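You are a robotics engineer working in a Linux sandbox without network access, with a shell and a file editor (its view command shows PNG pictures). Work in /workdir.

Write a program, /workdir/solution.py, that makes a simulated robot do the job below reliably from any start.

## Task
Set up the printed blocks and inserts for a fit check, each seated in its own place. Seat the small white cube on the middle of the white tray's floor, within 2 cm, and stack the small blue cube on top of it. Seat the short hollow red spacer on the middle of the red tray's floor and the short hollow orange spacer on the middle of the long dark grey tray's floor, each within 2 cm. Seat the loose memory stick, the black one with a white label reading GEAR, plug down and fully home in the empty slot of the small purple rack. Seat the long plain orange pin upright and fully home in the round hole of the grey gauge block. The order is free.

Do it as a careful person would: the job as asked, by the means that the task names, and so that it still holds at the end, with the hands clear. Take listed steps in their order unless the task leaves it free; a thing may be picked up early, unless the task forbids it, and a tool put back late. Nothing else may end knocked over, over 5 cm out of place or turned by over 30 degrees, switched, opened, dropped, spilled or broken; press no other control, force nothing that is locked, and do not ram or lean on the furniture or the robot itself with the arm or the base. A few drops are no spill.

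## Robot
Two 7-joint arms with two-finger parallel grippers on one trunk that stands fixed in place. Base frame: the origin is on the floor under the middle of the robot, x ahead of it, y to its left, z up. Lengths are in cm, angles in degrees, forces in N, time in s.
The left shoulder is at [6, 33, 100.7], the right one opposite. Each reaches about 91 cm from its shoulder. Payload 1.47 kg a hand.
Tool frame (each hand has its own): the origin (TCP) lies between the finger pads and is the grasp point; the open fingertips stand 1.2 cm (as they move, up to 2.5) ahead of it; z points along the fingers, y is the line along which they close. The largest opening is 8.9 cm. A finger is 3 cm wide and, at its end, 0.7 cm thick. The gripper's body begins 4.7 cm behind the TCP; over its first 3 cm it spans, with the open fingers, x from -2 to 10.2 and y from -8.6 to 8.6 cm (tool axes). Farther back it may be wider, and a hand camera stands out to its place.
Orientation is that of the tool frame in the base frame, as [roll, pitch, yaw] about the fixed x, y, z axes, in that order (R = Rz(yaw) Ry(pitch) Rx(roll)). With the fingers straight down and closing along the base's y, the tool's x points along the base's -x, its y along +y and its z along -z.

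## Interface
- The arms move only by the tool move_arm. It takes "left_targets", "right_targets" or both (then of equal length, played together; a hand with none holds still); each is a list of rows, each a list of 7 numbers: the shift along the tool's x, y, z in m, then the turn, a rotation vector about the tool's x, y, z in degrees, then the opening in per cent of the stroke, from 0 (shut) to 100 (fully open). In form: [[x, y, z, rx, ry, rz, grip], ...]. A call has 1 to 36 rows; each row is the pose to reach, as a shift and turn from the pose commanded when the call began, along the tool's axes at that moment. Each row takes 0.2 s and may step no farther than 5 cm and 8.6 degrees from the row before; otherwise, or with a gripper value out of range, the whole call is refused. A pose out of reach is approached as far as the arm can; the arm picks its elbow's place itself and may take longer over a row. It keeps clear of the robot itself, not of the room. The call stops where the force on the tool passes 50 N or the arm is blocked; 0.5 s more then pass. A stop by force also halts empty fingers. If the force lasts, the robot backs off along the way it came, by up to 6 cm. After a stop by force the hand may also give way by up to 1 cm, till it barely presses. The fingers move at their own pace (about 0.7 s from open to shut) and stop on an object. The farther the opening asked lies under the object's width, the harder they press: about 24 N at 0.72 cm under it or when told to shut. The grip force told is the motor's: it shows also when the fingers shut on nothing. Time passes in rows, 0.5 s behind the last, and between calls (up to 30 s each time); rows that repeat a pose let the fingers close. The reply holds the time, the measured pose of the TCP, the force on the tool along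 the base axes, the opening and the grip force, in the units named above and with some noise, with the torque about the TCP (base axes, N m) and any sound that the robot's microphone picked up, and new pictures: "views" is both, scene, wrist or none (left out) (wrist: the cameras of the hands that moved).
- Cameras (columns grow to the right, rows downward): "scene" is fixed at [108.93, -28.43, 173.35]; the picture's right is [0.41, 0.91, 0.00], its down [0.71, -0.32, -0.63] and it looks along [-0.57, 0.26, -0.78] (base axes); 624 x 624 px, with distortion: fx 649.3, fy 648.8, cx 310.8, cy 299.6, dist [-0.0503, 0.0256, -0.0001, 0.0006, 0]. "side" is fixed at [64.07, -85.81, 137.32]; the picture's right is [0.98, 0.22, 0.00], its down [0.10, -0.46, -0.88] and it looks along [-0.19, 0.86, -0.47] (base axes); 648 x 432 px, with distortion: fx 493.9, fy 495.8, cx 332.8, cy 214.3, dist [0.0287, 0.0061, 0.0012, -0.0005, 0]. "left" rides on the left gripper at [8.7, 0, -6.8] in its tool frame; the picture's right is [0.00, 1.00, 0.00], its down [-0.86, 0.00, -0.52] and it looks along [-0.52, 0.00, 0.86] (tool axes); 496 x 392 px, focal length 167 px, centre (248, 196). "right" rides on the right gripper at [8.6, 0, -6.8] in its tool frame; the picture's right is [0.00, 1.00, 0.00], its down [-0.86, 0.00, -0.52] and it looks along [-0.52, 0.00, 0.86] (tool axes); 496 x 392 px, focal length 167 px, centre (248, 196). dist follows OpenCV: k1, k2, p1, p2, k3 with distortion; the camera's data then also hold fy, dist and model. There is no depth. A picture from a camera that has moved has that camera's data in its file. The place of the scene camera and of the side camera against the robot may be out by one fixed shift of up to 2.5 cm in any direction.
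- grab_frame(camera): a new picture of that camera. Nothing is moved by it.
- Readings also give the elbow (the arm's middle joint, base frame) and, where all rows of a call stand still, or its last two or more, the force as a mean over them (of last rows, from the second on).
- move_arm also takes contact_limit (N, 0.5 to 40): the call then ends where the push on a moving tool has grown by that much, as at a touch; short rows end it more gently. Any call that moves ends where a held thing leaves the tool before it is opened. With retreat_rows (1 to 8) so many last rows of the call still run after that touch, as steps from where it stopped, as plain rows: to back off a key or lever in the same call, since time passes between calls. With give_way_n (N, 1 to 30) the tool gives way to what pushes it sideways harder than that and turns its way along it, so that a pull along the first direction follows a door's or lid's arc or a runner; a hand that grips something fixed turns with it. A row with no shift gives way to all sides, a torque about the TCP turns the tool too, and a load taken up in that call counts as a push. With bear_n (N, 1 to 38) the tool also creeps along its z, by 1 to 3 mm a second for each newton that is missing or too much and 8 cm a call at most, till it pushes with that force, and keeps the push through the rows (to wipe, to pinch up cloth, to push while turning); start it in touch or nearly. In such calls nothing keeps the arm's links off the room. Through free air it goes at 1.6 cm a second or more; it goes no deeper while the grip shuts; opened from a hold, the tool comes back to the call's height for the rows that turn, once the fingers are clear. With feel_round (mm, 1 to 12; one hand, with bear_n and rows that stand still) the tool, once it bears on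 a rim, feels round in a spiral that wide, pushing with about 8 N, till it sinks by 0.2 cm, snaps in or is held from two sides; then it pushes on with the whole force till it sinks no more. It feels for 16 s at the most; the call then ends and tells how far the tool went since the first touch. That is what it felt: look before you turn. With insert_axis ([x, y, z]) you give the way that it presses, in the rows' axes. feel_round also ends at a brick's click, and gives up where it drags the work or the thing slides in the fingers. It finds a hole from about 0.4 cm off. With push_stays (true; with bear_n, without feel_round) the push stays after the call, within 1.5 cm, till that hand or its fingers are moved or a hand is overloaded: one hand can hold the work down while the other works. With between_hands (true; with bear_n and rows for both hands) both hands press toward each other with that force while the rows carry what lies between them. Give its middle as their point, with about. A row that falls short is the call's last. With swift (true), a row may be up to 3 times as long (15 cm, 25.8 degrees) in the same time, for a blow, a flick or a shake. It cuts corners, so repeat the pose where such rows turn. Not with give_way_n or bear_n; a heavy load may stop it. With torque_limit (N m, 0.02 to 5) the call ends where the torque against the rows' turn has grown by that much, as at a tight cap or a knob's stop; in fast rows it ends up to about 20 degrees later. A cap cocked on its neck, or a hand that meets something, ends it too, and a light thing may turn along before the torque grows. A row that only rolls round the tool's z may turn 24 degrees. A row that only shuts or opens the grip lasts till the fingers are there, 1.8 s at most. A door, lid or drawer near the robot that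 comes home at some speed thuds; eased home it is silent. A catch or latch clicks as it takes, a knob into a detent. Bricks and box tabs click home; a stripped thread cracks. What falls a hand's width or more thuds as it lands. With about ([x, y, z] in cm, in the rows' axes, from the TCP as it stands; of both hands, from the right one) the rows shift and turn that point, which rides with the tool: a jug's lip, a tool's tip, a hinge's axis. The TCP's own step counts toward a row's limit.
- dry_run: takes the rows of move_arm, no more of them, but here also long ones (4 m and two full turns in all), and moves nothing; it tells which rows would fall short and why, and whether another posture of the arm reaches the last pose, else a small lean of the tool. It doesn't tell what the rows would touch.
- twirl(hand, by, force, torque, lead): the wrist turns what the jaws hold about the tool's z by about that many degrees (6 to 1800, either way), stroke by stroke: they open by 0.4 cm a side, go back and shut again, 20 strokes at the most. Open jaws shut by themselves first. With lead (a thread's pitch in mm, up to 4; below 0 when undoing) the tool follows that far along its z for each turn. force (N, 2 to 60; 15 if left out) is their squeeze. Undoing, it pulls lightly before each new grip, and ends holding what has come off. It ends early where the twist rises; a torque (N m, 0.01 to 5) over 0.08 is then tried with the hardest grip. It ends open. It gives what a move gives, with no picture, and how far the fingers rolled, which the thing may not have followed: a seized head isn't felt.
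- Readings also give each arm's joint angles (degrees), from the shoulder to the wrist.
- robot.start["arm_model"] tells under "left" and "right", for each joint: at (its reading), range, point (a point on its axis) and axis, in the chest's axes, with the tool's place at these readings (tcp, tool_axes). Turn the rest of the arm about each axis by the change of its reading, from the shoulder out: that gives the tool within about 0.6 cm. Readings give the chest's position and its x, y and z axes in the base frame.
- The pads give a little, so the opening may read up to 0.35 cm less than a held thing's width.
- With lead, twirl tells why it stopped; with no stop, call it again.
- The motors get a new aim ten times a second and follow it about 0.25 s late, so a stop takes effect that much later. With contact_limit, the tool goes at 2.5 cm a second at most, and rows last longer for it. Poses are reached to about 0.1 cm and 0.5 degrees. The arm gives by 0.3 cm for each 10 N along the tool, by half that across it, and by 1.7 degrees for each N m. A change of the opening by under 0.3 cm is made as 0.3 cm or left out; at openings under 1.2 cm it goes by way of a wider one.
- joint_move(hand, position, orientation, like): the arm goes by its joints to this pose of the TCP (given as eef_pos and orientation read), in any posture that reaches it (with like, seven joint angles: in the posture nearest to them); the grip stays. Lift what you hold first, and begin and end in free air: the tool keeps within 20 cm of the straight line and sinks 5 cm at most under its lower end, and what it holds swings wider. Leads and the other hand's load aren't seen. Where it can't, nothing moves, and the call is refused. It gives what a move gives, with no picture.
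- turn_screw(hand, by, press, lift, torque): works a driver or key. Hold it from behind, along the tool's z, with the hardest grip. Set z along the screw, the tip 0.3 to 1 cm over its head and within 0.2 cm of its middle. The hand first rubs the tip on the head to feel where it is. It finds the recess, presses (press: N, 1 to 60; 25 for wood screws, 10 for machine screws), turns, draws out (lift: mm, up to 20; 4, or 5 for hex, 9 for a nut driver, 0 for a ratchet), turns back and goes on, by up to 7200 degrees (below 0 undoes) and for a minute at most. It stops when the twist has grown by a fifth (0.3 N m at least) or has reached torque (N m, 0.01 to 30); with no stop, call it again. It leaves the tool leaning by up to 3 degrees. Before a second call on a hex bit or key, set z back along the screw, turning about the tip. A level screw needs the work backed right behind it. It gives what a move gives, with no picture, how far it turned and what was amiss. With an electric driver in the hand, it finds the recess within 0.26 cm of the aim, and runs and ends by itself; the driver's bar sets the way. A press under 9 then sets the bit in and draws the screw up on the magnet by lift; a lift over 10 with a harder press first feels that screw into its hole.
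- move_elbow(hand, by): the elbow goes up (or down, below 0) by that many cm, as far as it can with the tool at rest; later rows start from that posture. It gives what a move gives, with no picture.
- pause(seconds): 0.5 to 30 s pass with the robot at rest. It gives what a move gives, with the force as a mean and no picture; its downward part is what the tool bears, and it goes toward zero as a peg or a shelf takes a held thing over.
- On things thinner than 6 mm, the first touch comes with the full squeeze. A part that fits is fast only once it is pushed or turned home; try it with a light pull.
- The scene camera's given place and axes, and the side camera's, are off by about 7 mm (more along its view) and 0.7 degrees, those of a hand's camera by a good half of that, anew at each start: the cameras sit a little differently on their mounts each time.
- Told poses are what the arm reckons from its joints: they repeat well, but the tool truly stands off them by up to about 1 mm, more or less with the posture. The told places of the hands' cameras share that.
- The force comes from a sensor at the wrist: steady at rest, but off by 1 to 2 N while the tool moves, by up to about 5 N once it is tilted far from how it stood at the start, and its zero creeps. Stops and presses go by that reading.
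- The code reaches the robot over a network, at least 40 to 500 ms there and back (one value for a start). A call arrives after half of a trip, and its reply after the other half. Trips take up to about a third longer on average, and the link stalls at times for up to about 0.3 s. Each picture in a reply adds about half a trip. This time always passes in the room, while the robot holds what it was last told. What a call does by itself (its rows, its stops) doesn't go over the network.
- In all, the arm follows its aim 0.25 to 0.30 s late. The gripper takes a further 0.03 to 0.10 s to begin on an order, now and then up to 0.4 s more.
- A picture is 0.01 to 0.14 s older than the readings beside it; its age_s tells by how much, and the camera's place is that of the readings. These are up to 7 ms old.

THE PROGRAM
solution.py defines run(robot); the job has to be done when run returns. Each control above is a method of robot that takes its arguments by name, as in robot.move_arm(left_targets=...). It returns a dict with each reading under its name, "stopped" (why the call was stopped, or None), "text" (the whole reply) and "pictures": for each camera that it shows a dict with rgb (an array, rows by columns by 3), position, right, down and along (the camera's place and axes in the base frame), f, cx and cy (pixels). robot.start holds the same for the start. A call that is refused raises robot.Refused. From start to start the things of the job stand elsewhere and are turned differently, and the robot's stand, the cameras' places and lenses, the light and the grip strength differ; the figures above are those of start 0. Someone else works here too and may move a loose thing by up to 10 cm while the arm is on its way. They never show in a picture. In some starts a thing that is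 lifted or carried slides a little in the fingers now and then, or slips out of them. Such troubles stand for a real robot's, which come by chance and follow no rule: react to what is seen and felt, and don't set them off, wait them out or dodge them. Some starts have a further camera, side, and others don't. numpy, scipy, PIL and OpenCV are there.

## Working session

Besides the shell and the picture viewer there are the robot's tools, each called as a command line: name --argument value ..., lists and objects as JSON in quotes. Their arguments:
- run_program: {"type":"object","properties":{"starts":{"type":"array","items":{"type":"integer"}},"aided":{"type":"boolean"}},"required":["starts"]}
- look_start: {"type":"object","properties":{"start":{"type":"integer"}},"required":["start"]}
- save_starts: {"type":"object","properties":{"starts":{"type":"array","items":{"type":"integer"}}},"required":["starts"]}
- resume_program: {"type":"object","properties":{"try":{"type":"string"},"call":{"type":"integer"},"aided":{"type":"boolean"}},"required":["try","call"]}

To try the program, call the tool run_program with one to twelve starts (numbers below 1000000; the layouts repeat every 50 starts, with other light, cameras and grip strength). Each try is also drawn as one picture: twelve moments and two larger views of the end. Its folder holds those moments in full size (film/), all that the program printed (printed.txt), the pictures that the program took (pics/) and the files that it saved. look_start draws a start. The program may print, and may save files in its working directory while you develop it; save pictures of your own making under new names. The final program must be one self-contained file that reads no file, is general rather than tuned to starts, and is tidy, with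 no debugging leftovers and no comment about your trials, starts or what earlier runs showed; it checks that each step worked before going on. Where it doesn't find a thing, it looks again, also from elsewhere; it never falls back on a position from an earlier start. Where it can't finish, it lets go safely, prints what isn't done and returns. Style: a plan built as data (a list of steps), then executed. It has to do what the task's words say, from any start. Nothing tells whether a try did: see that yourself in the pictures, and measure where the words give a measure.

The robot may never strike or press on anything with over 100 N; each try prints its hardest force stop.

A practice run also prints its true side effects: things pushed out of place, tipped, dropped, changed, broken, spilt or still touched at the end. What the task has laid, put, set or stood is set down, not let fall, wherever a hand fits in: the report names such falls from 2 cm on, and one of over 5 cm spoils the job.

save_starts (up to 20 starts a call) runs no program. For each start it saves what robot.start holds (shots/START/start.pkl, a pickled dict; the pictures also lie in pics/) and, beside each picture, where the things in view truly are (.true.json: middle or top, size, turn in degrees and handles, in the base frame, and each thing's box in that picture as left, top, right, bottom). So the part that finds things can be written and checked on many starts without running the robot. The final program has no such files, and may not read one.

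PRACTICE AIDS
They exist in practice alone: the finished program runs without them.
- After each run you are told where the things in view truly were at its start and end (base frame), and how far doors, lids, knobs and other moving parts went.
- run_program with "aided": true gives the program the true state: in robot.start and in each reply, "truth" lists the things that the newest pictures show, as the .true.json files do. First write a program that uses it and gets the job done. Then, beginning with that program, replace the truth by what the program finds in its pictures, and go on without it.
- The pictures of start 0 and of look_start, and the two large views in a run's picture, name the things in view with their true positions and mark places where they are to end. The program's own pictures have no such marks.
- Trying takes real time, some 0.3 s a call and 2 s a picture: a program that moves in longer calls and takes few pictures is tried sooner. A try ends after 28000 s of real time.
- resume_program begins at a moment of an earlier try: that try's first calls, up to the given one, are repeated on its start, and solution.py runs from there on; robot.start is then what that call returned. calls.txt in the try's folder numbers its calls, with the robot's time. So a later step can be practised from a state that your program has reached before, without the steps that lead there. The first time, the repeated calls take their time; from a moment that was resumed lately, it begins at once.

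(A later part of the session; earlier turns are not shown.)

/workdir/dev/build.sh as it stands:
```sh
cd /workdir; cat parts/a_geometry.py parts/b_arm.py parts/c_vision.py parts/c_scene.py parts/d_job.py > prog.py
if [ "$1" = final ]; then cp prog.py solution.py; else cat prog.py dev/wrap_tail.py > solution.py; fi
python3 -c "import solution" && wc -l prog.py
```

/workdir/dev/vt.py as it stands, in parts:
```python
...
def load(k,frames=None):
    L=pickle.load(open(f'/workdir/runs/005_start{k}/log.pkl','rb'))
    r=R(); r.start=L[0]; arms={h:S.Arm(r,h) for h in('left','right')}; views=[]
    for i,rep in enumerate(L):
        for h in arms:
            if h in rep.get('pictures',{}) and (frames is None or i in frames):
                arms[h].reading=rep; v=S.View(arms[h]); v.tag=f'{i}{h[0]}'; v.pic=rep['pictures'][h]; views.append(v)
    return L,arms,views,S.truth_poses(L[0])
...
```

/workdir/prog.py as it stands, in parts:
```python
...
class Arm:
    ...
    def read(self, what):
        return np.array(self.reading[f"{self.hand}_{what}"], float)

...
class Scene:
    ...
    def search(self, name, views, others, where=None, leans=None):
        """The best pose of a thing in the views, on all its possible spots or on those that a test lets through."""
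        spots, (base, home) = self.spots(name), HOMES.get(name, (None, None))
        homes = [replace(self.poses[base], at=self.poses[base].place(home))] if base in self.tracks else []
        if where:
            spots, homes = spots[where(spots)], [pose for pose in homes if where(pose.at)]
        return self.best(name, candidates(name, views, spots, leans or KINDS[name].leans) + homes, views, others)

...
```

```bash
cd /workdir && cat > dev/flips.py <<'E'
import pickle,sys,numpy as np
for d in sys.argv[1:]:
    L=pickle.load(open(d+'/log.pkl','rb')); seq={}
    for i,(n,kw,r) in enumerate(L):
        if isinstance(r,dict) and r.get('pictures') and r.get('truth'):
            for t in r['truth']:
                if t['name'] in('printed test pin','printed spacer'):
                    k=t['name'][8:]; v=int(round(t.get('tilt',0)/90)*90)
                    s=seq.setdefault(k,[]); 
                    if v and (not s or s[-1]!=v): s.append(v)
    print(d[5:],seq)
E
python3 dev/flips.py runs/013_* runs/014_* 2>&1 | cut -c1-120
```

```text
013_start105 {'spacer': [90], 'test pin': [90, 180]}
013_start106 {'spacer': [90, 180, 90, 180], 'test pin': [90]}
013_start107 {'spacer': [], 'test pin': [90]}
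013_start64 {'spacer': [90, 180], 'test pin': []}
014_start105 {'spacer': [], 'test pin': [90, 180]}
014_start106 {'spacer': [90], 'test pin': [90]}
014_start107 {'spacer': [90, 180], 'test pin': [90]}
014_start108 {'spacer': [90, 180], 'test pin': [90]}
014_start109 {'spacer': [90], 'test pin': [90]}
```

```bash
cd /workdir && cat > dev/ends.py <<'E'
import pickle,sys,re,numpy as np
P=r'\((\S+) (\S+) (\S+) h(\S+) l(\S+)\)'
for d in sys.argv[1:]:
    L=pickle.load(open(d+'/log.pkl','rb')); T=open(d+'/trace.txt').read().split('\n'); drop={}; flipped={}
    for k,line in enumerate(T):
        if m:=re.match(r'(\d+) DROP (pin|\w+ spacer) '+P,line): drop[m[2]]=np.array(m.groups()[2:],float)
        if (m:=re.match(r'(\d+) take (pin|\w+ spacer) \w+ '+P+' hold '+P,line)) and m[2] in drop:
            v=np.array(m.groups()[2:],float); name=m[2]; D=drop.pop(name)
            if abs(v[4]+v[9])<45: continue
            chk=[re.search(P,l) for l in T[:k] if re.match(r'\d+ (check|find) '+name,l)]; c=np.array([x for x in chk if x][-1].groups(),float)
            # next time it stands
            res=None
            for n,kw,r in L[int(m[1]):]:
                if isinstance(r,dict) and r.get('pictures') and r.get('truth'):
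                    nx=[l for l in T[k:] if re.match(r'\d+ bring',l) and ' l0) hand' in l]
                    if not nx: break
                    e=np.array(re.search(P,nx[0]).groups(),float)
                    for t in r['truth']:
                        if t['name']==('printed test pin' if name=='pin' else 'printed spacer') and np.hypot(*(np.array(t['centre'][:2])-e[:2]))<1 and abs(t.get('tilt',0)-90)>70: res=t.get('tilt',0)>90
                    if res is not None: break
            if res is None: continue
            was=flipped.get(name,False); flipped[name]=res
            h=np.radians(v[3]+v[8]+(180 if res!=was else 0)); u=np.array([np.cos(h),np.sin(h)]); off=c[:2]-D[:2]
            print(d[5:],name,'drop z %.1f lean %.0f'%(D[2]-90,D[4]),'foot-ward offset %.1f across %.1f'%(off@u,abs(u[0]*off[1]-u[1]*off[0])),'flipped' if res else '')
E
python3 dev/ends.py runs/013_* runs/014_* runs/023_start158 2>&1 | cut -c1-120; grep -h "DROP" runs/014_start107/trace.txt
```

```text
013_start105 pin drop z 4.4 lean 30 foot-ward offset -2.5 across 0.5 flipped
013_start106 red spacer drop z 5.9 lean -55 foot-ward offset -3.5 across 2.0 flipped
013_start106 pin drop z 4.5 lean 30 foot-ward offset -2.7 across 0.1 
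013_start107 pin drop z 6.9 lean 30 foot-ward offset -2.1 across 0.1 
014_start105 pin drop z 4.5 lean 30 foot-ward offset -2.9 across 0.2 flipped
014_start106 red spacer drop z 5.7 lean -55 foot-ward offset -8.5 across 3.9 
014_start106 pin drop z 4.4 lean 30 foot-ward offset -2.9 across 0.1 
014_start107 red spacer drop z 3.4 lean -55 foot-ward offset -1.5 across 0.8 flipped
014_start107 pin drop z 6.9 lean 30 foot-ward offset -2.9 across 0.0 
014_start108 red spacer drop z 4.3 lean -55 foot-ward offset -0.5 across 1.8 flipped
014_start108 pin drop z 5.5 lean 30 foot-ward offset -3.5 across 0.1 
014_start109 red spacer drop z 5.7 lean -55 foot-ward offset 7.4 across 1.5 
014_start109 pin drop z 4.6 lean 30 foot-ward offset -2.4 across 0.1 
32 DROP red spacer (49.18 -33.38 93.40 h28 l-55)
90 DROP stick (49.12 -11.23 98.32 h154 l14)
143 DROP pin (47.16 15.68 96.92 h-30 l30)
```

```bash
cd /workdir && tail -1 runs/014_start105/calls.txt; echo 'def run(robot):
    robot.pause(seconds=0.5)' > solution.py
```

```text
185 328.4 s move_arm
```

resume_program --try "014_start105" --call 185

```text
start 105: the program ran to its end; ended at 330 s after 1 calls; force stops 0; side effects: none; picture: runs/038_start105/film.png
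truly, at the start (base frame, cm): printed test cube middle [41.8, 12.0, 91.0], turned 155.0 degrees; finished parts tray top [57.4, -11.0, 90.3], turned -90.0 degrees; printed test cube middle [45.4, -30.5, 91.0], turned 71.0 degrees; printed spacer middle [36.1, -33.3, 91.0], turned -160.0 degrees; scrap tray top [65.1, -32.6, 90.3], turned 169.0 degrees; printed spacer middle [31.9, -22.4, 91.0], turned 89.0 degrees; small prints tray top [42.9, 43.7, 90.3], turned 108.0 degrees; memory stick middle [44.1, 2.0, 93.9], turned -90.0 degrees; left rack slot top [45.0, -18.3, 90.4], turned -90.0 degrees; printed test pin middle [33.8, 5.7, 93.0], turned -115.0 degrees; gauge bore top [45.0, 3.0, 90.5], turned -90.0 degrees; memory stick middle [45.0, -21.7, 93.0], turned -90.0 degrees; stick rack middle [45.0, -20.0, 90.7], turned -90.0 degrees; bore gauge middle [45.0, 3.0, 91.7], turned -90.0 degrees; finished parts tray middle [57.4, -11.0, 91.5], turned -90.0 degrees; printer purge button middle [71.9, 16.5, 105.2], slid to -0.0 (shut 0.0, open 0.2)
truly, at the end (base frame, cm): printed test cube middle [41.8, 12.0, 91.0], turned 155.0 degrees; finished parts tray top [57.4, -11.0, 90.3], turned -90.0 degrees; printed test cube middle [45.4, -30.5, 91.0], turned 71.0 degrees; printed spacer middle [65.0, -32.6, 91.4], turned -180.0 degrees; scrap tray top [65.1, -32.6, 90.3], turned 169.0 degrees; printed spacer middle [31.9, -22.4, 91.0], turned 89.0 degrees; small prints tray top [42.9, 43.7, 90.3], turned 108.0 degrees; memory stick middle [45.0, -18.3, 93.0], turned 91.0 degrees; left rack slot top [45.0, -18.3, 90.4], turned -90.0 degrees; printed test pin middle [45.1, 3.1, 93.5], turned 20.0 degrees; gauge bore top [45.2, 3.1, 90.5], turned -90.0 degrees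; small prints tray middle [42.9, 43.7, 91.2], turned 108.0 degrees; memory stick middle [45.0, -21.7, 93.0], turned -90.0 degrees
truly, parts that move: printer purge button slides from 0 (shut) to 2 (open) mm: -0 at the start, -0 to -0 on the way, -0 at the end; printer print button slides from 0 (shut) to 2 (open) mm: -0 at the start, -0 to -0 on the way, -0 at the end; printer heat button slides from 0 (shut) to 2 (open) mm: -0 at the start, -0 to -0 on the way, -0 at the end; dryer start button slides from 0 (shut) to 2 (open) mm: -0 at the start, -0 to -0 on the way, -0 at the end; printer stop button slides from 0 (shut) to 2 (open) mm: -0 at the start, -0 to -0 on the way, -0 at the end; printer bed out button slides from 0 (shut) to 2 (open) mm: -0 at the start, -0 to -0 on the way, -0 at the end
```

```bash
cd /workdir && bash dev/build.sh final
```

```text
1819 prog.py
```

```bash
cd /workdir && diff -u solution_028.py solution.py | grep "^[+-]" | cut -c1-130 | head -170; awk 'length>120' solution.py | wc -l; python3 -m pyflakes solution.py 2>/dev/null | head; head -12 dev/ev.py | cut -c1-200; ls dev/set | wc -l
```

```text
--- solution_028.py	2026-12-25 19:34:31.661889934 +0000
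+++ solution.py	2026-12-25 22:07:26.648814261 +0000
+    slopes: tuple = ()              # and lie after a fall, with one end propped on something
-        return self.size[2 if abs(lean) < 45 else 0] / 2
+        return np.abs(level(lean)[:2]) @ [self.size[2], self.size[0]] / 2
+    @cached_property
+    def core(self):
+        """Points all along it, at half its width."""
+        half = np.multiply(self.size, [0.25, 0.25, 0.5])
+        return skin(-half, half, 0.8)
+
-def stick(body, plug):
+def stick(body, plug, slopes=()):
-    return Kind((*body, 5.2), parts, period=180, leans=(90,), bare=2.0)
+    return Kind((*body, 5.2), parts, period=180, leans=(90,), slopes=slopes, bare=2.0)
-    "stick": stick((0.8, 1.8), (0.45, 1.2)),
+    "stick": stick((0.8, 1.8), (0.45, 1.2), slopes=(68, 112)),
-def candidates(name, views, spots, count=8):
-    """The poses in which a thing could be resting on one of these spots, best first."""
+def candidates(name, views, spots, leans, count=8):
+    """The poses in which a thing could be resting on one of these spots at one of these leans, best first."""
-    for lean in kind.leans:
+    for lean in leans:
-        """Where a thing could rest: on the bench, and if it is loose also on a flat thing."""
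+        """Where a thing could rest: on the bench, and if it is loose also in a tray or on a flat thing."""
-        others, under = self.poses_but([name]), cells(points)
+        others, under, bench = self.poses_but([name]), cells(points), np.full(MAP_SHAPE, self.bench, np.float32)
-        points[:, 2] = height_map(np.full(MAP_SHAPE, self.bench, np.float32), bases)[under]
+        trays = {other: pose for other, pose in others.items() if KINDS[other].parts[0].floor is not None}
+        points[:, 2] = height_map(bench, bases)[under]
+        rims = height_map(bench, trays) > self.bench + 1
-        heights = height_map(np.where(bulky, 1000, np.float32(self.bench)), others)
+        heights = height_map(np.where(rims | bulky, 1000, bench), others)
-    def search(self, name, views, others, where=None):
+    def search(self, name, views, others, where=None, leans=None):
-        return self.best(name, candidates(name, views, spots) + homes, views, others)
+        return self.best(name, candidates(name, views, spots, leans or KINDS[name].leans) + homes, views, others)
+
+    def convincing(self, score, track):
+        """Whether a find is to be believed. That of a base takes less where it has been seen before."""
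+        familiar = track and KINDS[track.name].bare is None and any(
+            old.name == track.name and alike(KINDS[old.name], old.pose, track.pose, 0.5, 10) for old in self.past)
+        return score > (PLAUSIBLE if familiar else CONVINCING)
-            if score > CONVINCING:
+            if self.convincing(score, track):
-        score, track = self.search(name, [newest, *earlier], {**self.poses, **load}, overlooked)
-        if score > CONVINCING and len(track.sightings) > 1:
-            self.tracks[name] = track
-            self.settle()
-        return name in self.tracks
+        for leans in filter(None, (KINDS[name].leans, KINDS[name].slopes)):
+            score, track = self.search(name, [newest, *earlier], {**self.poses, **load}, overlooked, leans)
+            if self.convincing(score, track) and len(track.sightings) > 1:
+                self.tracks[name] = track
+                self.settle()
+                return True
+        return False
+    def openness(self, name, height):
+        """A map of how far it is to the bench's edge, or to anything but this thing that reaches this height."""
+        free = np.uint8((self.heights(without=[name]) < height) & (self.top > 0))
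+        return CELL * cv2.distanceTransform(free, cv2.DIST_L2, 5)
+
-        free = np.uint8((self.heights(without=[name]) < self.bench + 0.1) & (self.top > 0))
-        room = CELL * cv2.distanceTransform(free, cv2.DIST_L2, 5)[cells(self.bare)]
+        room = self.openness(name, self.bench + 0.1)[cells(self.bare)]
+END_SHIFTS = (-1.8, 1.8)            # or off the middle of a long thing that lies
+DRAGS = (4, 7)                      # a thing with no room for the fingers is first slid this far
-        for shift in SHIFTS[:1] if stand_up else SHIFTS:
+        lengthwise = pose.lying and not twist and kind.size[2] > 2 * FINGER_HALF_WIDTH
+        for shift in SHIFTS[:1] if stand_up else SHIFTS + END_SHIFTS * lengthwise:
-def tightness(terrain, load, pose, play, depth=0.0):
-    """How cramped a hand is with its fingers about a resting thing; infinite if either does not fit there."""
-    kind = KINDS[load.name]
-    body = pose.raised(depth + 0.3).place(np.vstack([kind.corners * [0.6, 0.6, 1], [0, 0, -kind.size[2] / 2]]))
+def fits(terrain, name, pose):
+    """Whether a thing can be in this pose without running into what stands there."""
+    body = pose.raised(0.3).place(KINDS[name].core)
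+    return (body[:, 2] > terrain.heights[cells(body)]).all()
+
+
+def tightness(terrain, load, pose, play):
+    """How cramped a hand is with its fingers about a resting thing; infinite if it does not fit there."""
-    return 0.6 / room if room and (body[:, 2] > terrain.heights[cells(body)]).all() else np.inf
+    return 0.6 / room if room else np.inf
-        if strain < np.inf and abs(hand.lean) < 65:
-            found.append((strain + tightness(terrain, load, pose.raised(leeway), PLAYS[-1] - leeway, goal.depth), pose))
+        if strain < np.inf and abs(hand.lean) < 65 and fits(terrain, load.name, pose.raised(leeway + goal.depth)):
+            found.append((strain + tightness(terrain, load, pose.raised(leeway), PLAYS[-1] - leeway), pose))
-    """The ways to bring a thing from where it rests to a goal with one grip, best first."""
-    stand_up = start.lying and not goal.poses[0].lying
+    """The ways to bring a thing from where it rests to a goal with one grip, best first.
+
+    One that lies propped on something else is gripped as if it lay flat, and can only be laid down again.
+    """
+    kind, stand_up = KINDS[name], start.lying and not goal.poses[0].lying
+    if stand_up and (start.lean in kind.slopes or not fits(terrain, name, start)):
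+        return []
+    if start.lean in kind.slopes:
+        start = replace(start, lean=90).raised(kind.half_height(90) - kind.half_height(start.lean))
-    for pose in same_poses(KINDS[name], start):
+    for pose in same_poses(kind, start):
+    def ways_out(self, name):
+        """The shifts by which a flat thing down on the bench could be slid more into the open, best first."""
+        kind, start, terrain = KINDS[name], self.locate(name), self.scene.terrain(without=[name])
+        if not kind.period or start.at[2] > self.scene.bench + 2:
+            return []
+        room, corners, found = self.scene.openness(name, start.at[2]).clip(0, 4), start.place(kind.corners), []
+        for far, shift in [(far, far * level(turn)) for far in DRAGS for turn in range(0, 360, 10)]:
+            cost = far / 10 + np.mean(room[cells(corners)] - room[cells(corners + shift)])
+            if cost < 0 and all(fits(terrain, name, pose) for pose in start.way_to(start.moved(shift), 0.5, 3)):
+                found.append((cost, shift))
+        return [shift for _, shift in sorted(found, key=first)[:8]]
+
+        elif any(self.drag(name, shift) for shift in self.ways_out(name)):
+            raise Mishap(f"the {name} had no room for the fingers")
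+    def drag(self, name, shift):
+        """Slides a thing along with the shut fingertips on its top; returns whether there was room for that."""
+        kind, pose, terrain = KINDS[name], self.scene.poses[name], self.scene.terrain(without=[name])
+        spots = np.unique(pose.place(kind.core * [1, 1, 0.5])[:, :2].round(1), axis=0)
+        height, options = pose.at[2] + kind.half_height(pose.lean) + finger_tip(0), []
+        for hand in [Pose(np.append(spot, height), heading) for spot in spots for heading in ANY_HEADING[::2]]:
+            stroke = [hand, *hand.way_to(hand.moved(shift), 0.5, 3)]
+            if room := min(terrain.room(on.place(hand_points(0))) for on in stroke):
+                options += [(arm.strain(hand) + 0.6 / room, arm, hand.raised(HOVER)) for arm in self.arms]
+        arm, over = self.reach(options)
+        if arm:
+            self.scene.forget(name)
+            arm.grip(0)
+            touch = arm.lower(over.raised(-HOVER), past=0.5)
+            if touch is not None and touch < 0.5:
+                arm.follow(arm.pose.way_to(arm.pose.moved(shift), 0.3, 3), bear_n=5)
+                self.scene.last[name] = pose.moved(shift)
+            arm.rise(HOVER)
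+            arm.grip(OPEN)
+        return arm is not None
+
0
import sys,glob,time; sys.path.insert(0,'/workdir/dev')
from rp import *
from dataclasses import replace
open('/tmp/prog_ev.py','w').write(''.join(open('/workdir/parts/'+f).read() for f in ('a_geometry.py','b_arm.py','c_vision.py','c_scene.py')))
S=module('/tmp/prog_ev.py')
def tposes(T,old):
    out={}; by=lambda n:[t for t in T if t['name']==n]
    P=lambda t:S.Pose(np.array(t['centre'],float),t['yaw']+90,90 if 45<t.get('tilt',0)<135 else 0)
    for names,key in ((('white cube','blue cube'),'printed test cube'),(('red spacer','orange spacer'),'printed spacer')):
        ts=by(key)
        if len(ts)==2: out.update({n:P(t) for n,t in zip(names,ts)})
        elif len(ts)==1:
7
```

```bash
cd /workdir && wc -l solution.py && bash dev/build.sh final && wc -l solution.py && python -c "import ast;ast.parse(open('solution.py').read())" && grep -n "open(\|pickle\|truth\|trace" solution.py | head
```

```text
1819 solution.py
1819 prog.py
1819 solution.py
```

run_program --starts '[171,172,178,187,189]'

```text
start 171: the program ran to its end; ended at 382 s after 179 calls; force stops 0; side effects: none; picture: runs/039_start171/film.png
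truly, at the start (base frame, cm): printed test cube middle [38.9, 5.2, 91.0], turned -19.0 degrees; finished parts tray top [67.1, -6.0, 90.3], turned 79.0 degrees; printed test cube middle [53.9, -9.1, 91.0], turned 132.0 degrees; printed spacer middle [49.5, -46.5, 91.0], turned -40.0 degrees; scrap tray top [68.2, -29.6, 90.3], turned -87.0 degrees; printed spacer middle [38.0, -7.1, 91.0], turned -167.0 degrees; small prints tray top [63.4, 32.8, 90.3], turned -85.0 degrees; memory stick middle [49.1, 2.0, 93.9], turned -90.0 degrees; left rack slot top [50.0, -18.3, 90.4], turned -90.0 degrees; printed test pin middle [45.2, 28.9, 93.0], turned 155.0 degrees; gauge bore top [50.0, 3.0, 90.5], turned -90.0 degrees; memory stick middle [50.0, -21.7, 93.0], turned -90.0 degrees; stick rack middle [50.0, -20.0, 90.7], turned -90.0 degrees; bore gauge middle [50.0, 3.0, 91.7], turned -90.0 degrees; printer purge button middle [76.9, 16.5, 105.2], slid to -0.0 (shut 0.0, open 0.2); printer heat button middle [76.9, 19.7, 105.2], slid to -0.0 (shut 0.0, open 0.2)
truly, at the end (base frame, cm): printed test cube middle [67.2, -6.1, 91.4], turned -25.0 degrees; finished parts tray top [67.1, -6.0, 90.3], turned 79.0 degrees; printed test cube middle [67.1, -6.1, 93.4], turned 139.0 degrees; printed spacer middle [68.1, -29.6, 91.4], turned -34.0 degrees; scrap tray top [68.2, -29.6, 90.3], turned -87.0 degrees; printed spacer middle [63.5, 32.8, 91.4], turned -169.0 degrees; small prints tray top [63.4, 32.8, 90.3], turned -85.0 degrees; memory stick middle [50.0, -18.3, 93.0], turned -90.0 degrees; left rack slot top [50.0, -18.3, 90.4], turned -90.0 degrees; printed test pin middle [50.0, 2.9, 93.5], turned 154.0 degrees; gauge bore top [50.0, 2.9, 90.5], turned -90.0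 degrees
truly, parts that move: printer purge button slides from 0 (shut) to 2 (open) mm: -0 at the start, -0 to -0 on the way, -0 at the end; printer heat button slides from 0 (shut) to 2 (open) mm: -0 at the start, -0 to -0 on the way, -0 at the end; printer print button slides from 0 (shut) to 2 (open) mm: -0 at the start, -0 to -0 on the way, -0 at the end; printer home button slides from 0 (shut) to 2 (open) mm: -0 at the start, -0 to -0 on the way, -0 at the end; printer stop button slides from 0 (shut) to 2 (open) mm: -0 at the start, -0 to -0 on the way, -0 at the end; printer power switch turns from -12 (shut) to 12 (open) degrees: 12 at the start, 12 to 12 on the way, 12 at the end; printer unload button slides from 0 (shut) to 2 (open) mm: -0 at the start, -0 to -0 on the way, -0 at the end; printer load button slides from 0 (shut) to 2 (open) mm: -0 at the start, -0 to -0 on the way, -0 at the end
Everything is seated.

start 172: the program ran to its end; ended at 375 s after 172 calls; force stops 0; side effects: none; picture: runs/039_start172/film.png
truly, at the start (base frame, cm): printed test cube middle [39.6, -4.8, 91.0], turned 69.0 degrees; finished parts tray top [61.6, -2.5, 90.3], turned 115.0 degrees; printed test cube middle [45.4, -10.7, 91.0], turned -178.0 degrees; printed spacer middle [52.4, -44.2, 91.0], turned -16.0 degrees; scrap tray top [57.6, -33.5, 90.3], turned 174.0 degrees; printed spacer middle [37.0, 1.7, 91.0], turned 113.0 degrees; small prints tray top [55.2, 32.9, 90.3], turned 0.0 degrees; memory stick middle [44.1, 2.0, 93.9], turned -90.0 degrees; left rack slot top [45.0, -18.3, 90.4], turned -90.0 degrees; printed test pin middle [33.6, 45.1, 91.2], turned -14.0 degrees; gauge bore top [45.0, 3.0, 90.5], turned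 -90.0 degrees; memory stick middle [45.0, -21.7, 93.0], turned -90.0 degrees; stick rack middle [45.0, -20.0, 90.7], turned -90.0 degrees; bore gauge middle [45.0, 3.0, 91.7], turned -90.0 degrees; scrap tray middle [57.6, -33.5, 91.7], turned 174.0 degrees; finished parts tray middle [61.6, -2.5, 91.5], turned 115.0 degrees
truly, at the end (base frame, cm): printed test cube middle [61.7, -2.5, 91.4], turned 70.0 degrees; finished parts tray top [61.6, -2.5, 90.3], turned 115.0 degrees; printed test cube middle [61.8, -2.5, 93.4], turned -170.0 degrees; printed spacer middle [57.6, -33.6, 91.4], turned -16.0 degrees; scrap tray top [57.6, -33.5, 90.3], turned 174.0 degrees; printed spacer middle [55.2, 32.9, 91.4], turned 114.0 degrees; small prints tray top [55.2, 32.9, 90.3], turned 0.0 degrees; memory stick middle [45.0, -18.3, 93.0], turned -90.0 degrees; left rack slot top [45.0, -18.3, 90.4], turned -90.0 degrees; printed test pin middle [45.1, 2.9, 93.5], turned -88.0 degrees; gauge bore top [45.1, 2.9, 90.5], turned -90.0 degrees; memory stick middle [45.0, -21.7, 93.0], turned -90.0 degrees; small prints tray middle [55.2, 32.9, 91.2], turned 0.0 degrees
truly, parts that move: printer print button slides from 0 (shut) to 2 (open) mm: -0 at the start, -0 to -0 on the way, -0 at the end; printer stop button slides from 0 (shut) to 2 (open) mm: -0 at the start, -0 to -0 on the way, -0 at the end; printer purge button slides from 0 (shut) to 2 (open) mm: -0 at the start, -0 to -0 on the way, -0 at the end; printer load button slides from 0 (shut) to 2 (open) mm: -0 at the start, -0 to -0 on the way, -0 at the end; printer bed out button slides from 0 (shut) to 2 (open) mm: -0 at the start, -0 to -0 on the way, -0 at the end; dryer start button slides from 0 (shut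) to 2 (open) mm: -0 at the start, -0 to -0 on the way, -0 at the end; printer power switch turns from -12 (shut) to 12 (open) degrees: 12 at the start, 12 to 12 on the way, 12 at the end; printer unload button slides from 0 (shut) to 2 (open) mm: -0 at the start, -0 to -0 on the way, -0 at the end
Everything is seated.

start 178: the program ran to its end; ended at 435 s after 178 calls; force stops 0; side effects: none; picture: runs/039_start178/film.png
truly, at the start (base frame, cm): printed test cube middle [34.4, 14.7, 91.0], turned -35.0 degrees; finished parts tray top [63.0, -3.5, 90.3], turned -90.0 degrees; printed test cube middle [51.1, -14.4, 91.0], turned 65.0 degrees; printed spacer middle [56.9, -40.1, 91.0], turned 41.0 degrees; scrap tray top [56.5, -25.4, 90.3], turned 1.0 degrees; printed spacer middle [37.4, 3.7, 91.0], turned -130.0 degrees; small prints tray top [47.1, 45.5, 90.3], turned -45.0 degrees; memory stick middle [44.1, 7.0, 93.9], turned -90.0 degrees; left rack slot top [45.0, -13.3, 90.4], turned -90.0 degrees; printed test pin middle [57.2, 17.0, 93.0], turned 171.0 degrees; gauge bore top [45.0, 8.0, 90.5], turned -90.0 degrees; memory stick middle [45.0, -16.7, 93.0], turned -90.0 degrees; stick rack middle [45.0, -15.0, 90.7], turned -90.0 degrees; bore gauge middle [45.0, 8.0, 91.7], turned -90.0 degrees; scrap tray middle [56.5, -25.4, 91.7], turned 1.0 degrees; finished parts tray middle [63.0, -3.5, 91.5], turned -90.0 degrees
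truly, at the end (base frame, cm): printed test cube middle [63.1, -3.4, 91.4], turned -45.0 degrees; finished parts tray top [63.0, -3.5, 90.3], turned -90.0 degrees; printed test cube middle [63.1, -3.4, 93.4], turned 120.0 degrees; printed spacer middle [56.5, -25.4, 91.4], turned 45.0 degrees; scrap tray top [56.5, -25.4, 90.3], turned 1.0 degrees; printed spacer middle [47.0, 45.5, 91.4], turned -51.0 degrees; small prints tray top [47.1, 45.5, 90.3], turned -45.0 degrees; memory stick middle [45.0, -13.3, 93.0], turned -90.0 degrees; left rack slot top [45.0, -13.3, 90.4], turned -90.0 degrees; printed test pin middle [45.1, 7.9, 93.5], turned 175.0 degrees; gauge bore top [45.1, 7.9, 90.5], turned -90.0 degrees; small prints tray middle [47.1, 45.5, 91.2], turned -45.0 degrees
truly, parts that move: printer print button slides from 0 (shut) to 2 (open) mm: -0 at the start, -0 to -0 on the way, -0 at the end; printer heat button slides from 0 (shut) to 2 (open) mm: -0 at the start, -0 to -0 on the way, -0 at the end; printer purge button slides from 0 (shut) to 2 (open) mm: -0 at the start, -0 to -0 on the way, -0 at the end; printer stop button slides from 0 (shut) to 2 (open) mm: -0 at the start, -0 to -0 on the way, -0 at the end; printer bed out button slides from 0 (shut) to 2 (open) mm: -0 at the start, -0 to -0 on the way, -0 at the end; dryer start button slides from 0 (shut) to 2 (open) mm: -0 at the start, -0 to -0 on the way, -0 at the end; printer unload button slides from 0 (shut) to 2 (open) mm: -0 at the start, -0 to -0 on the way, -0 at the end; printer power switch turns from -12 (shut) to 12 (open) degrees: 12 at the start, 12 to 12 on the way, 12 at the end
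red spacer: the right hand fell short of its pose
Everything is seated.

start 187: the program ran to its end; ended at 362 s after 192 calls; force stops 0; side effects: none; picture: runs/039_start187/film.png
truly, at the start (base frame, cm): printed test cube middle [38.8, -2.9, 91.0], turned 159.0 degrees; finished parts tray top [63.0, -8.5, 90.3], turned -90.0 degrees; printed test cube middle [51.8, -20.6, 91.0], turned -35.0 degrees; printed spacer middle [46.0, -50.4, 91.0], turned 73.0 degrees; scrap tray top [64.4, -31.0, 90.3], turned -28.0 degrees; printed spacer middle [35.3, -31.1, 91.0], turned 18.0 degrees; small prints tray top [46.8, 28.7, 90.3], turned -31.0 degrees; memory stick middle [44.1, 2.0, 93.9], turned -90.0 degrees; left rack slot top [45.0, -18.3, 90.4], turned -90.0 degrees; printed test pin middle [33.9, -2.7, 93.0], turned 111.0 degrees; gauge bore top [45.0, 3.0, 90.5], turned -90.0 degrees; bore gauge middle [45.0, 3.0, 91.7], turned -90.0 degrees; memory stick middle [45.0, -21.7, 93.0], turned -90.0 degrees; stick rack middle [45.0, -20.0, 90.7], turned -90.0 degrees; small prints tray middle [46.8, 28.7, 91.2], turned -31.0 degrees; finished parts tray middle [63.0, -8.5, 91.5], turned -90.0 degrees
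truly, at the end (base frame, cm): printed test cube middle [63.0, -8.6, 91.4], turned 150.0 degrees; finished parts tray top [63.0, -8.5, 90.3], turned -90.0 degrees; printed test cube middle [63.0, -8.6, 93.4], turned -45.0 degrees; printed spacer middle [64.4, -30.9, 91.4], turned 71.0 degrees; scrap tray top [64.4, -31.0, 90.3], turned -28.0 degrees; printed spacer middle [46.8, 28.7, 91.4], turned 23.0 degrees; small prints tray top [46.8, 28.7, 90.3], turned -31.0 degrees; memory stick middle [44.9, -18.3, 93.0], turned -90.0 degrees; left rack slot top [45.0, -18.3, 90.4], turned -90.0 degrees; printed test pin middle [45.1, 3.0, 93.5], turned 115.0 degrees; gauge bore top [45.0, 3.0, 90.5], turned -90.0 degrees; small prints tray middle [46.8, 28.7, 91.2], turned -31.0 degrees; memory stick middle [45.0, -21.7, 93.0], turned -90.0 degrees
truly, parts that move: printer print button slides from 0 (shut) to 2 (open) mm: -0 at the start, -0 to -0 on the way, -0 at the end; printer heat button slides from 0 (shut) to 2 (open) mm: -0 at the start, -0 to -0 on the way, -0 at the end; printer home button slides from 0 (shut) to 2 (open) mm: -0 at the start, -0 to -0 on the way, -0 at the end; printer stop button slides from 0 (shut) to 2 (open) mm: -0 at the start, -0 to -0 on the way, -0 at the end; printer power switch turns from -12 (shut) to 12 (open) degrees: 12 at the start, 12 to 12 on the way, 12 at the end; printer load button slides from 0 (shut) to 2 (open) mm: -0 at the start, -0 to -0 on the way, -0 at the end; printer unload button slides from 0 (shut) to 2 (open) mm: -0 at the start, -0 to -0 on the way, -0 at the end
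white cube: the fingers did not close on the white cube
Everything is seated.

start 189: the program ran to its end; ended at 409 s after 199 calls; force stops 0; side effects: none; picture: runs/039_start189/film.png
truly, at the start (base frame, cm): printed test cube middle [39.8, 9.4, 91.0], turned 106.0 degrees; finished parts tray top [66.4, -13.9, 90.3], turned 180.0 degrees; printed test cube middle [56.0, -28.0, 91.0], turned 75.0 degrees; printed spacer middle [51.1, -37.7, 91.0], turned -12.0 degrees; scrap tray top [68.3, -32.1, 90.3], turned -93.0 degrees; printed spacer middle [42.1, -24.9, 91.0], turned 73.0 degrees; small prints tray top [53.7, 37.9, 90.3], turned -44.0 degrees; memory stick middle [49.1, 2.0, 93.9], turned -90.0 degrees; left rack slot top [50.0, -18.3, 90.4], turned -90.0 degrees; printed test pin middle [50.0, 10.0, 93.0], turned 43.0 degrees; gauge bore top [50.0, 3.0, 90.5], turned -90.0 degrees; memory stick middle [50.0, -21.7, 93.0], turned -90.0 degrees; bore gauge middle [50.0, 3.0, 91.7], turned -90.0 degrees; stick rack middle [50.0, -20.0, 90.7], turned -90.0 degrees; finished parts tray middle [66.4, -13.9, 91.5], turned 180.0 degrees; small prints tray middle [53.7, 37.9, 91.2], turned -44.0 degrees
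truly, at the end (base frame, cm): printed test cube middle [66.4, -13.9, 91.4], turned 105.0 degrees; finished parts tray top [66.4, -13.9, 90.3], turned 180.0 degrees; printed test cube middle [66.4, -13.8, 93.4], turned 76.0 degrees; printed spacer middle [68.3, -32.1, 91.4], turned -4.0 degrees; scrap tray top [68.3, -32.1, 90.3], turned -93.0 degrees; printed spacer middle [53.8, 37.9, 91.4], turned 157.0 degrees; small prints tray top [53.7, 37.9, 90.3], turned -44.0 degrees; memory stick middle [50.0, -18.3, 93.0], turned -90.0 degrees; left rack slot top [50.0, -18.3, 90.4], turned -90.0 degrees; printed test pin middle [50.0, 3.0, 93.5], turned 41.0 degrees; gauge bore top [50.0, 3.0, 90.5], turned -90.0 degrees; small prints tray middle [53.7, 37.9, 91.2], turned -44.0 degrees
truly, parts that move: printer print button slides from 0 (shut) to 2 (open) mm: -0 at the start, -0 to -0 on the way, -0 at the end; printer home button slides from 0 (shut) to 2 (open) mm: -0 at the start, -0 to -0 on the way, -0 at the end; printer power switch turns from -12 (shut) to 12 (open) degrees: 12 at the start, 12 to 12 on the way, 12 at the end; printer gantry slides from 0 (shut) to 162 (open) mm: 0 at the start, 0 to 0 on the way, 0 at the end; printer stop button slides from 0 (shut) to 2 (open) mm: -0 at the start, -0 to -0 on the way, -0 at the end
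orange spacer: stopped in row 10 (left hand): the held thing left the tool; the commanded pose is now the measured one
Everything is seated.
```

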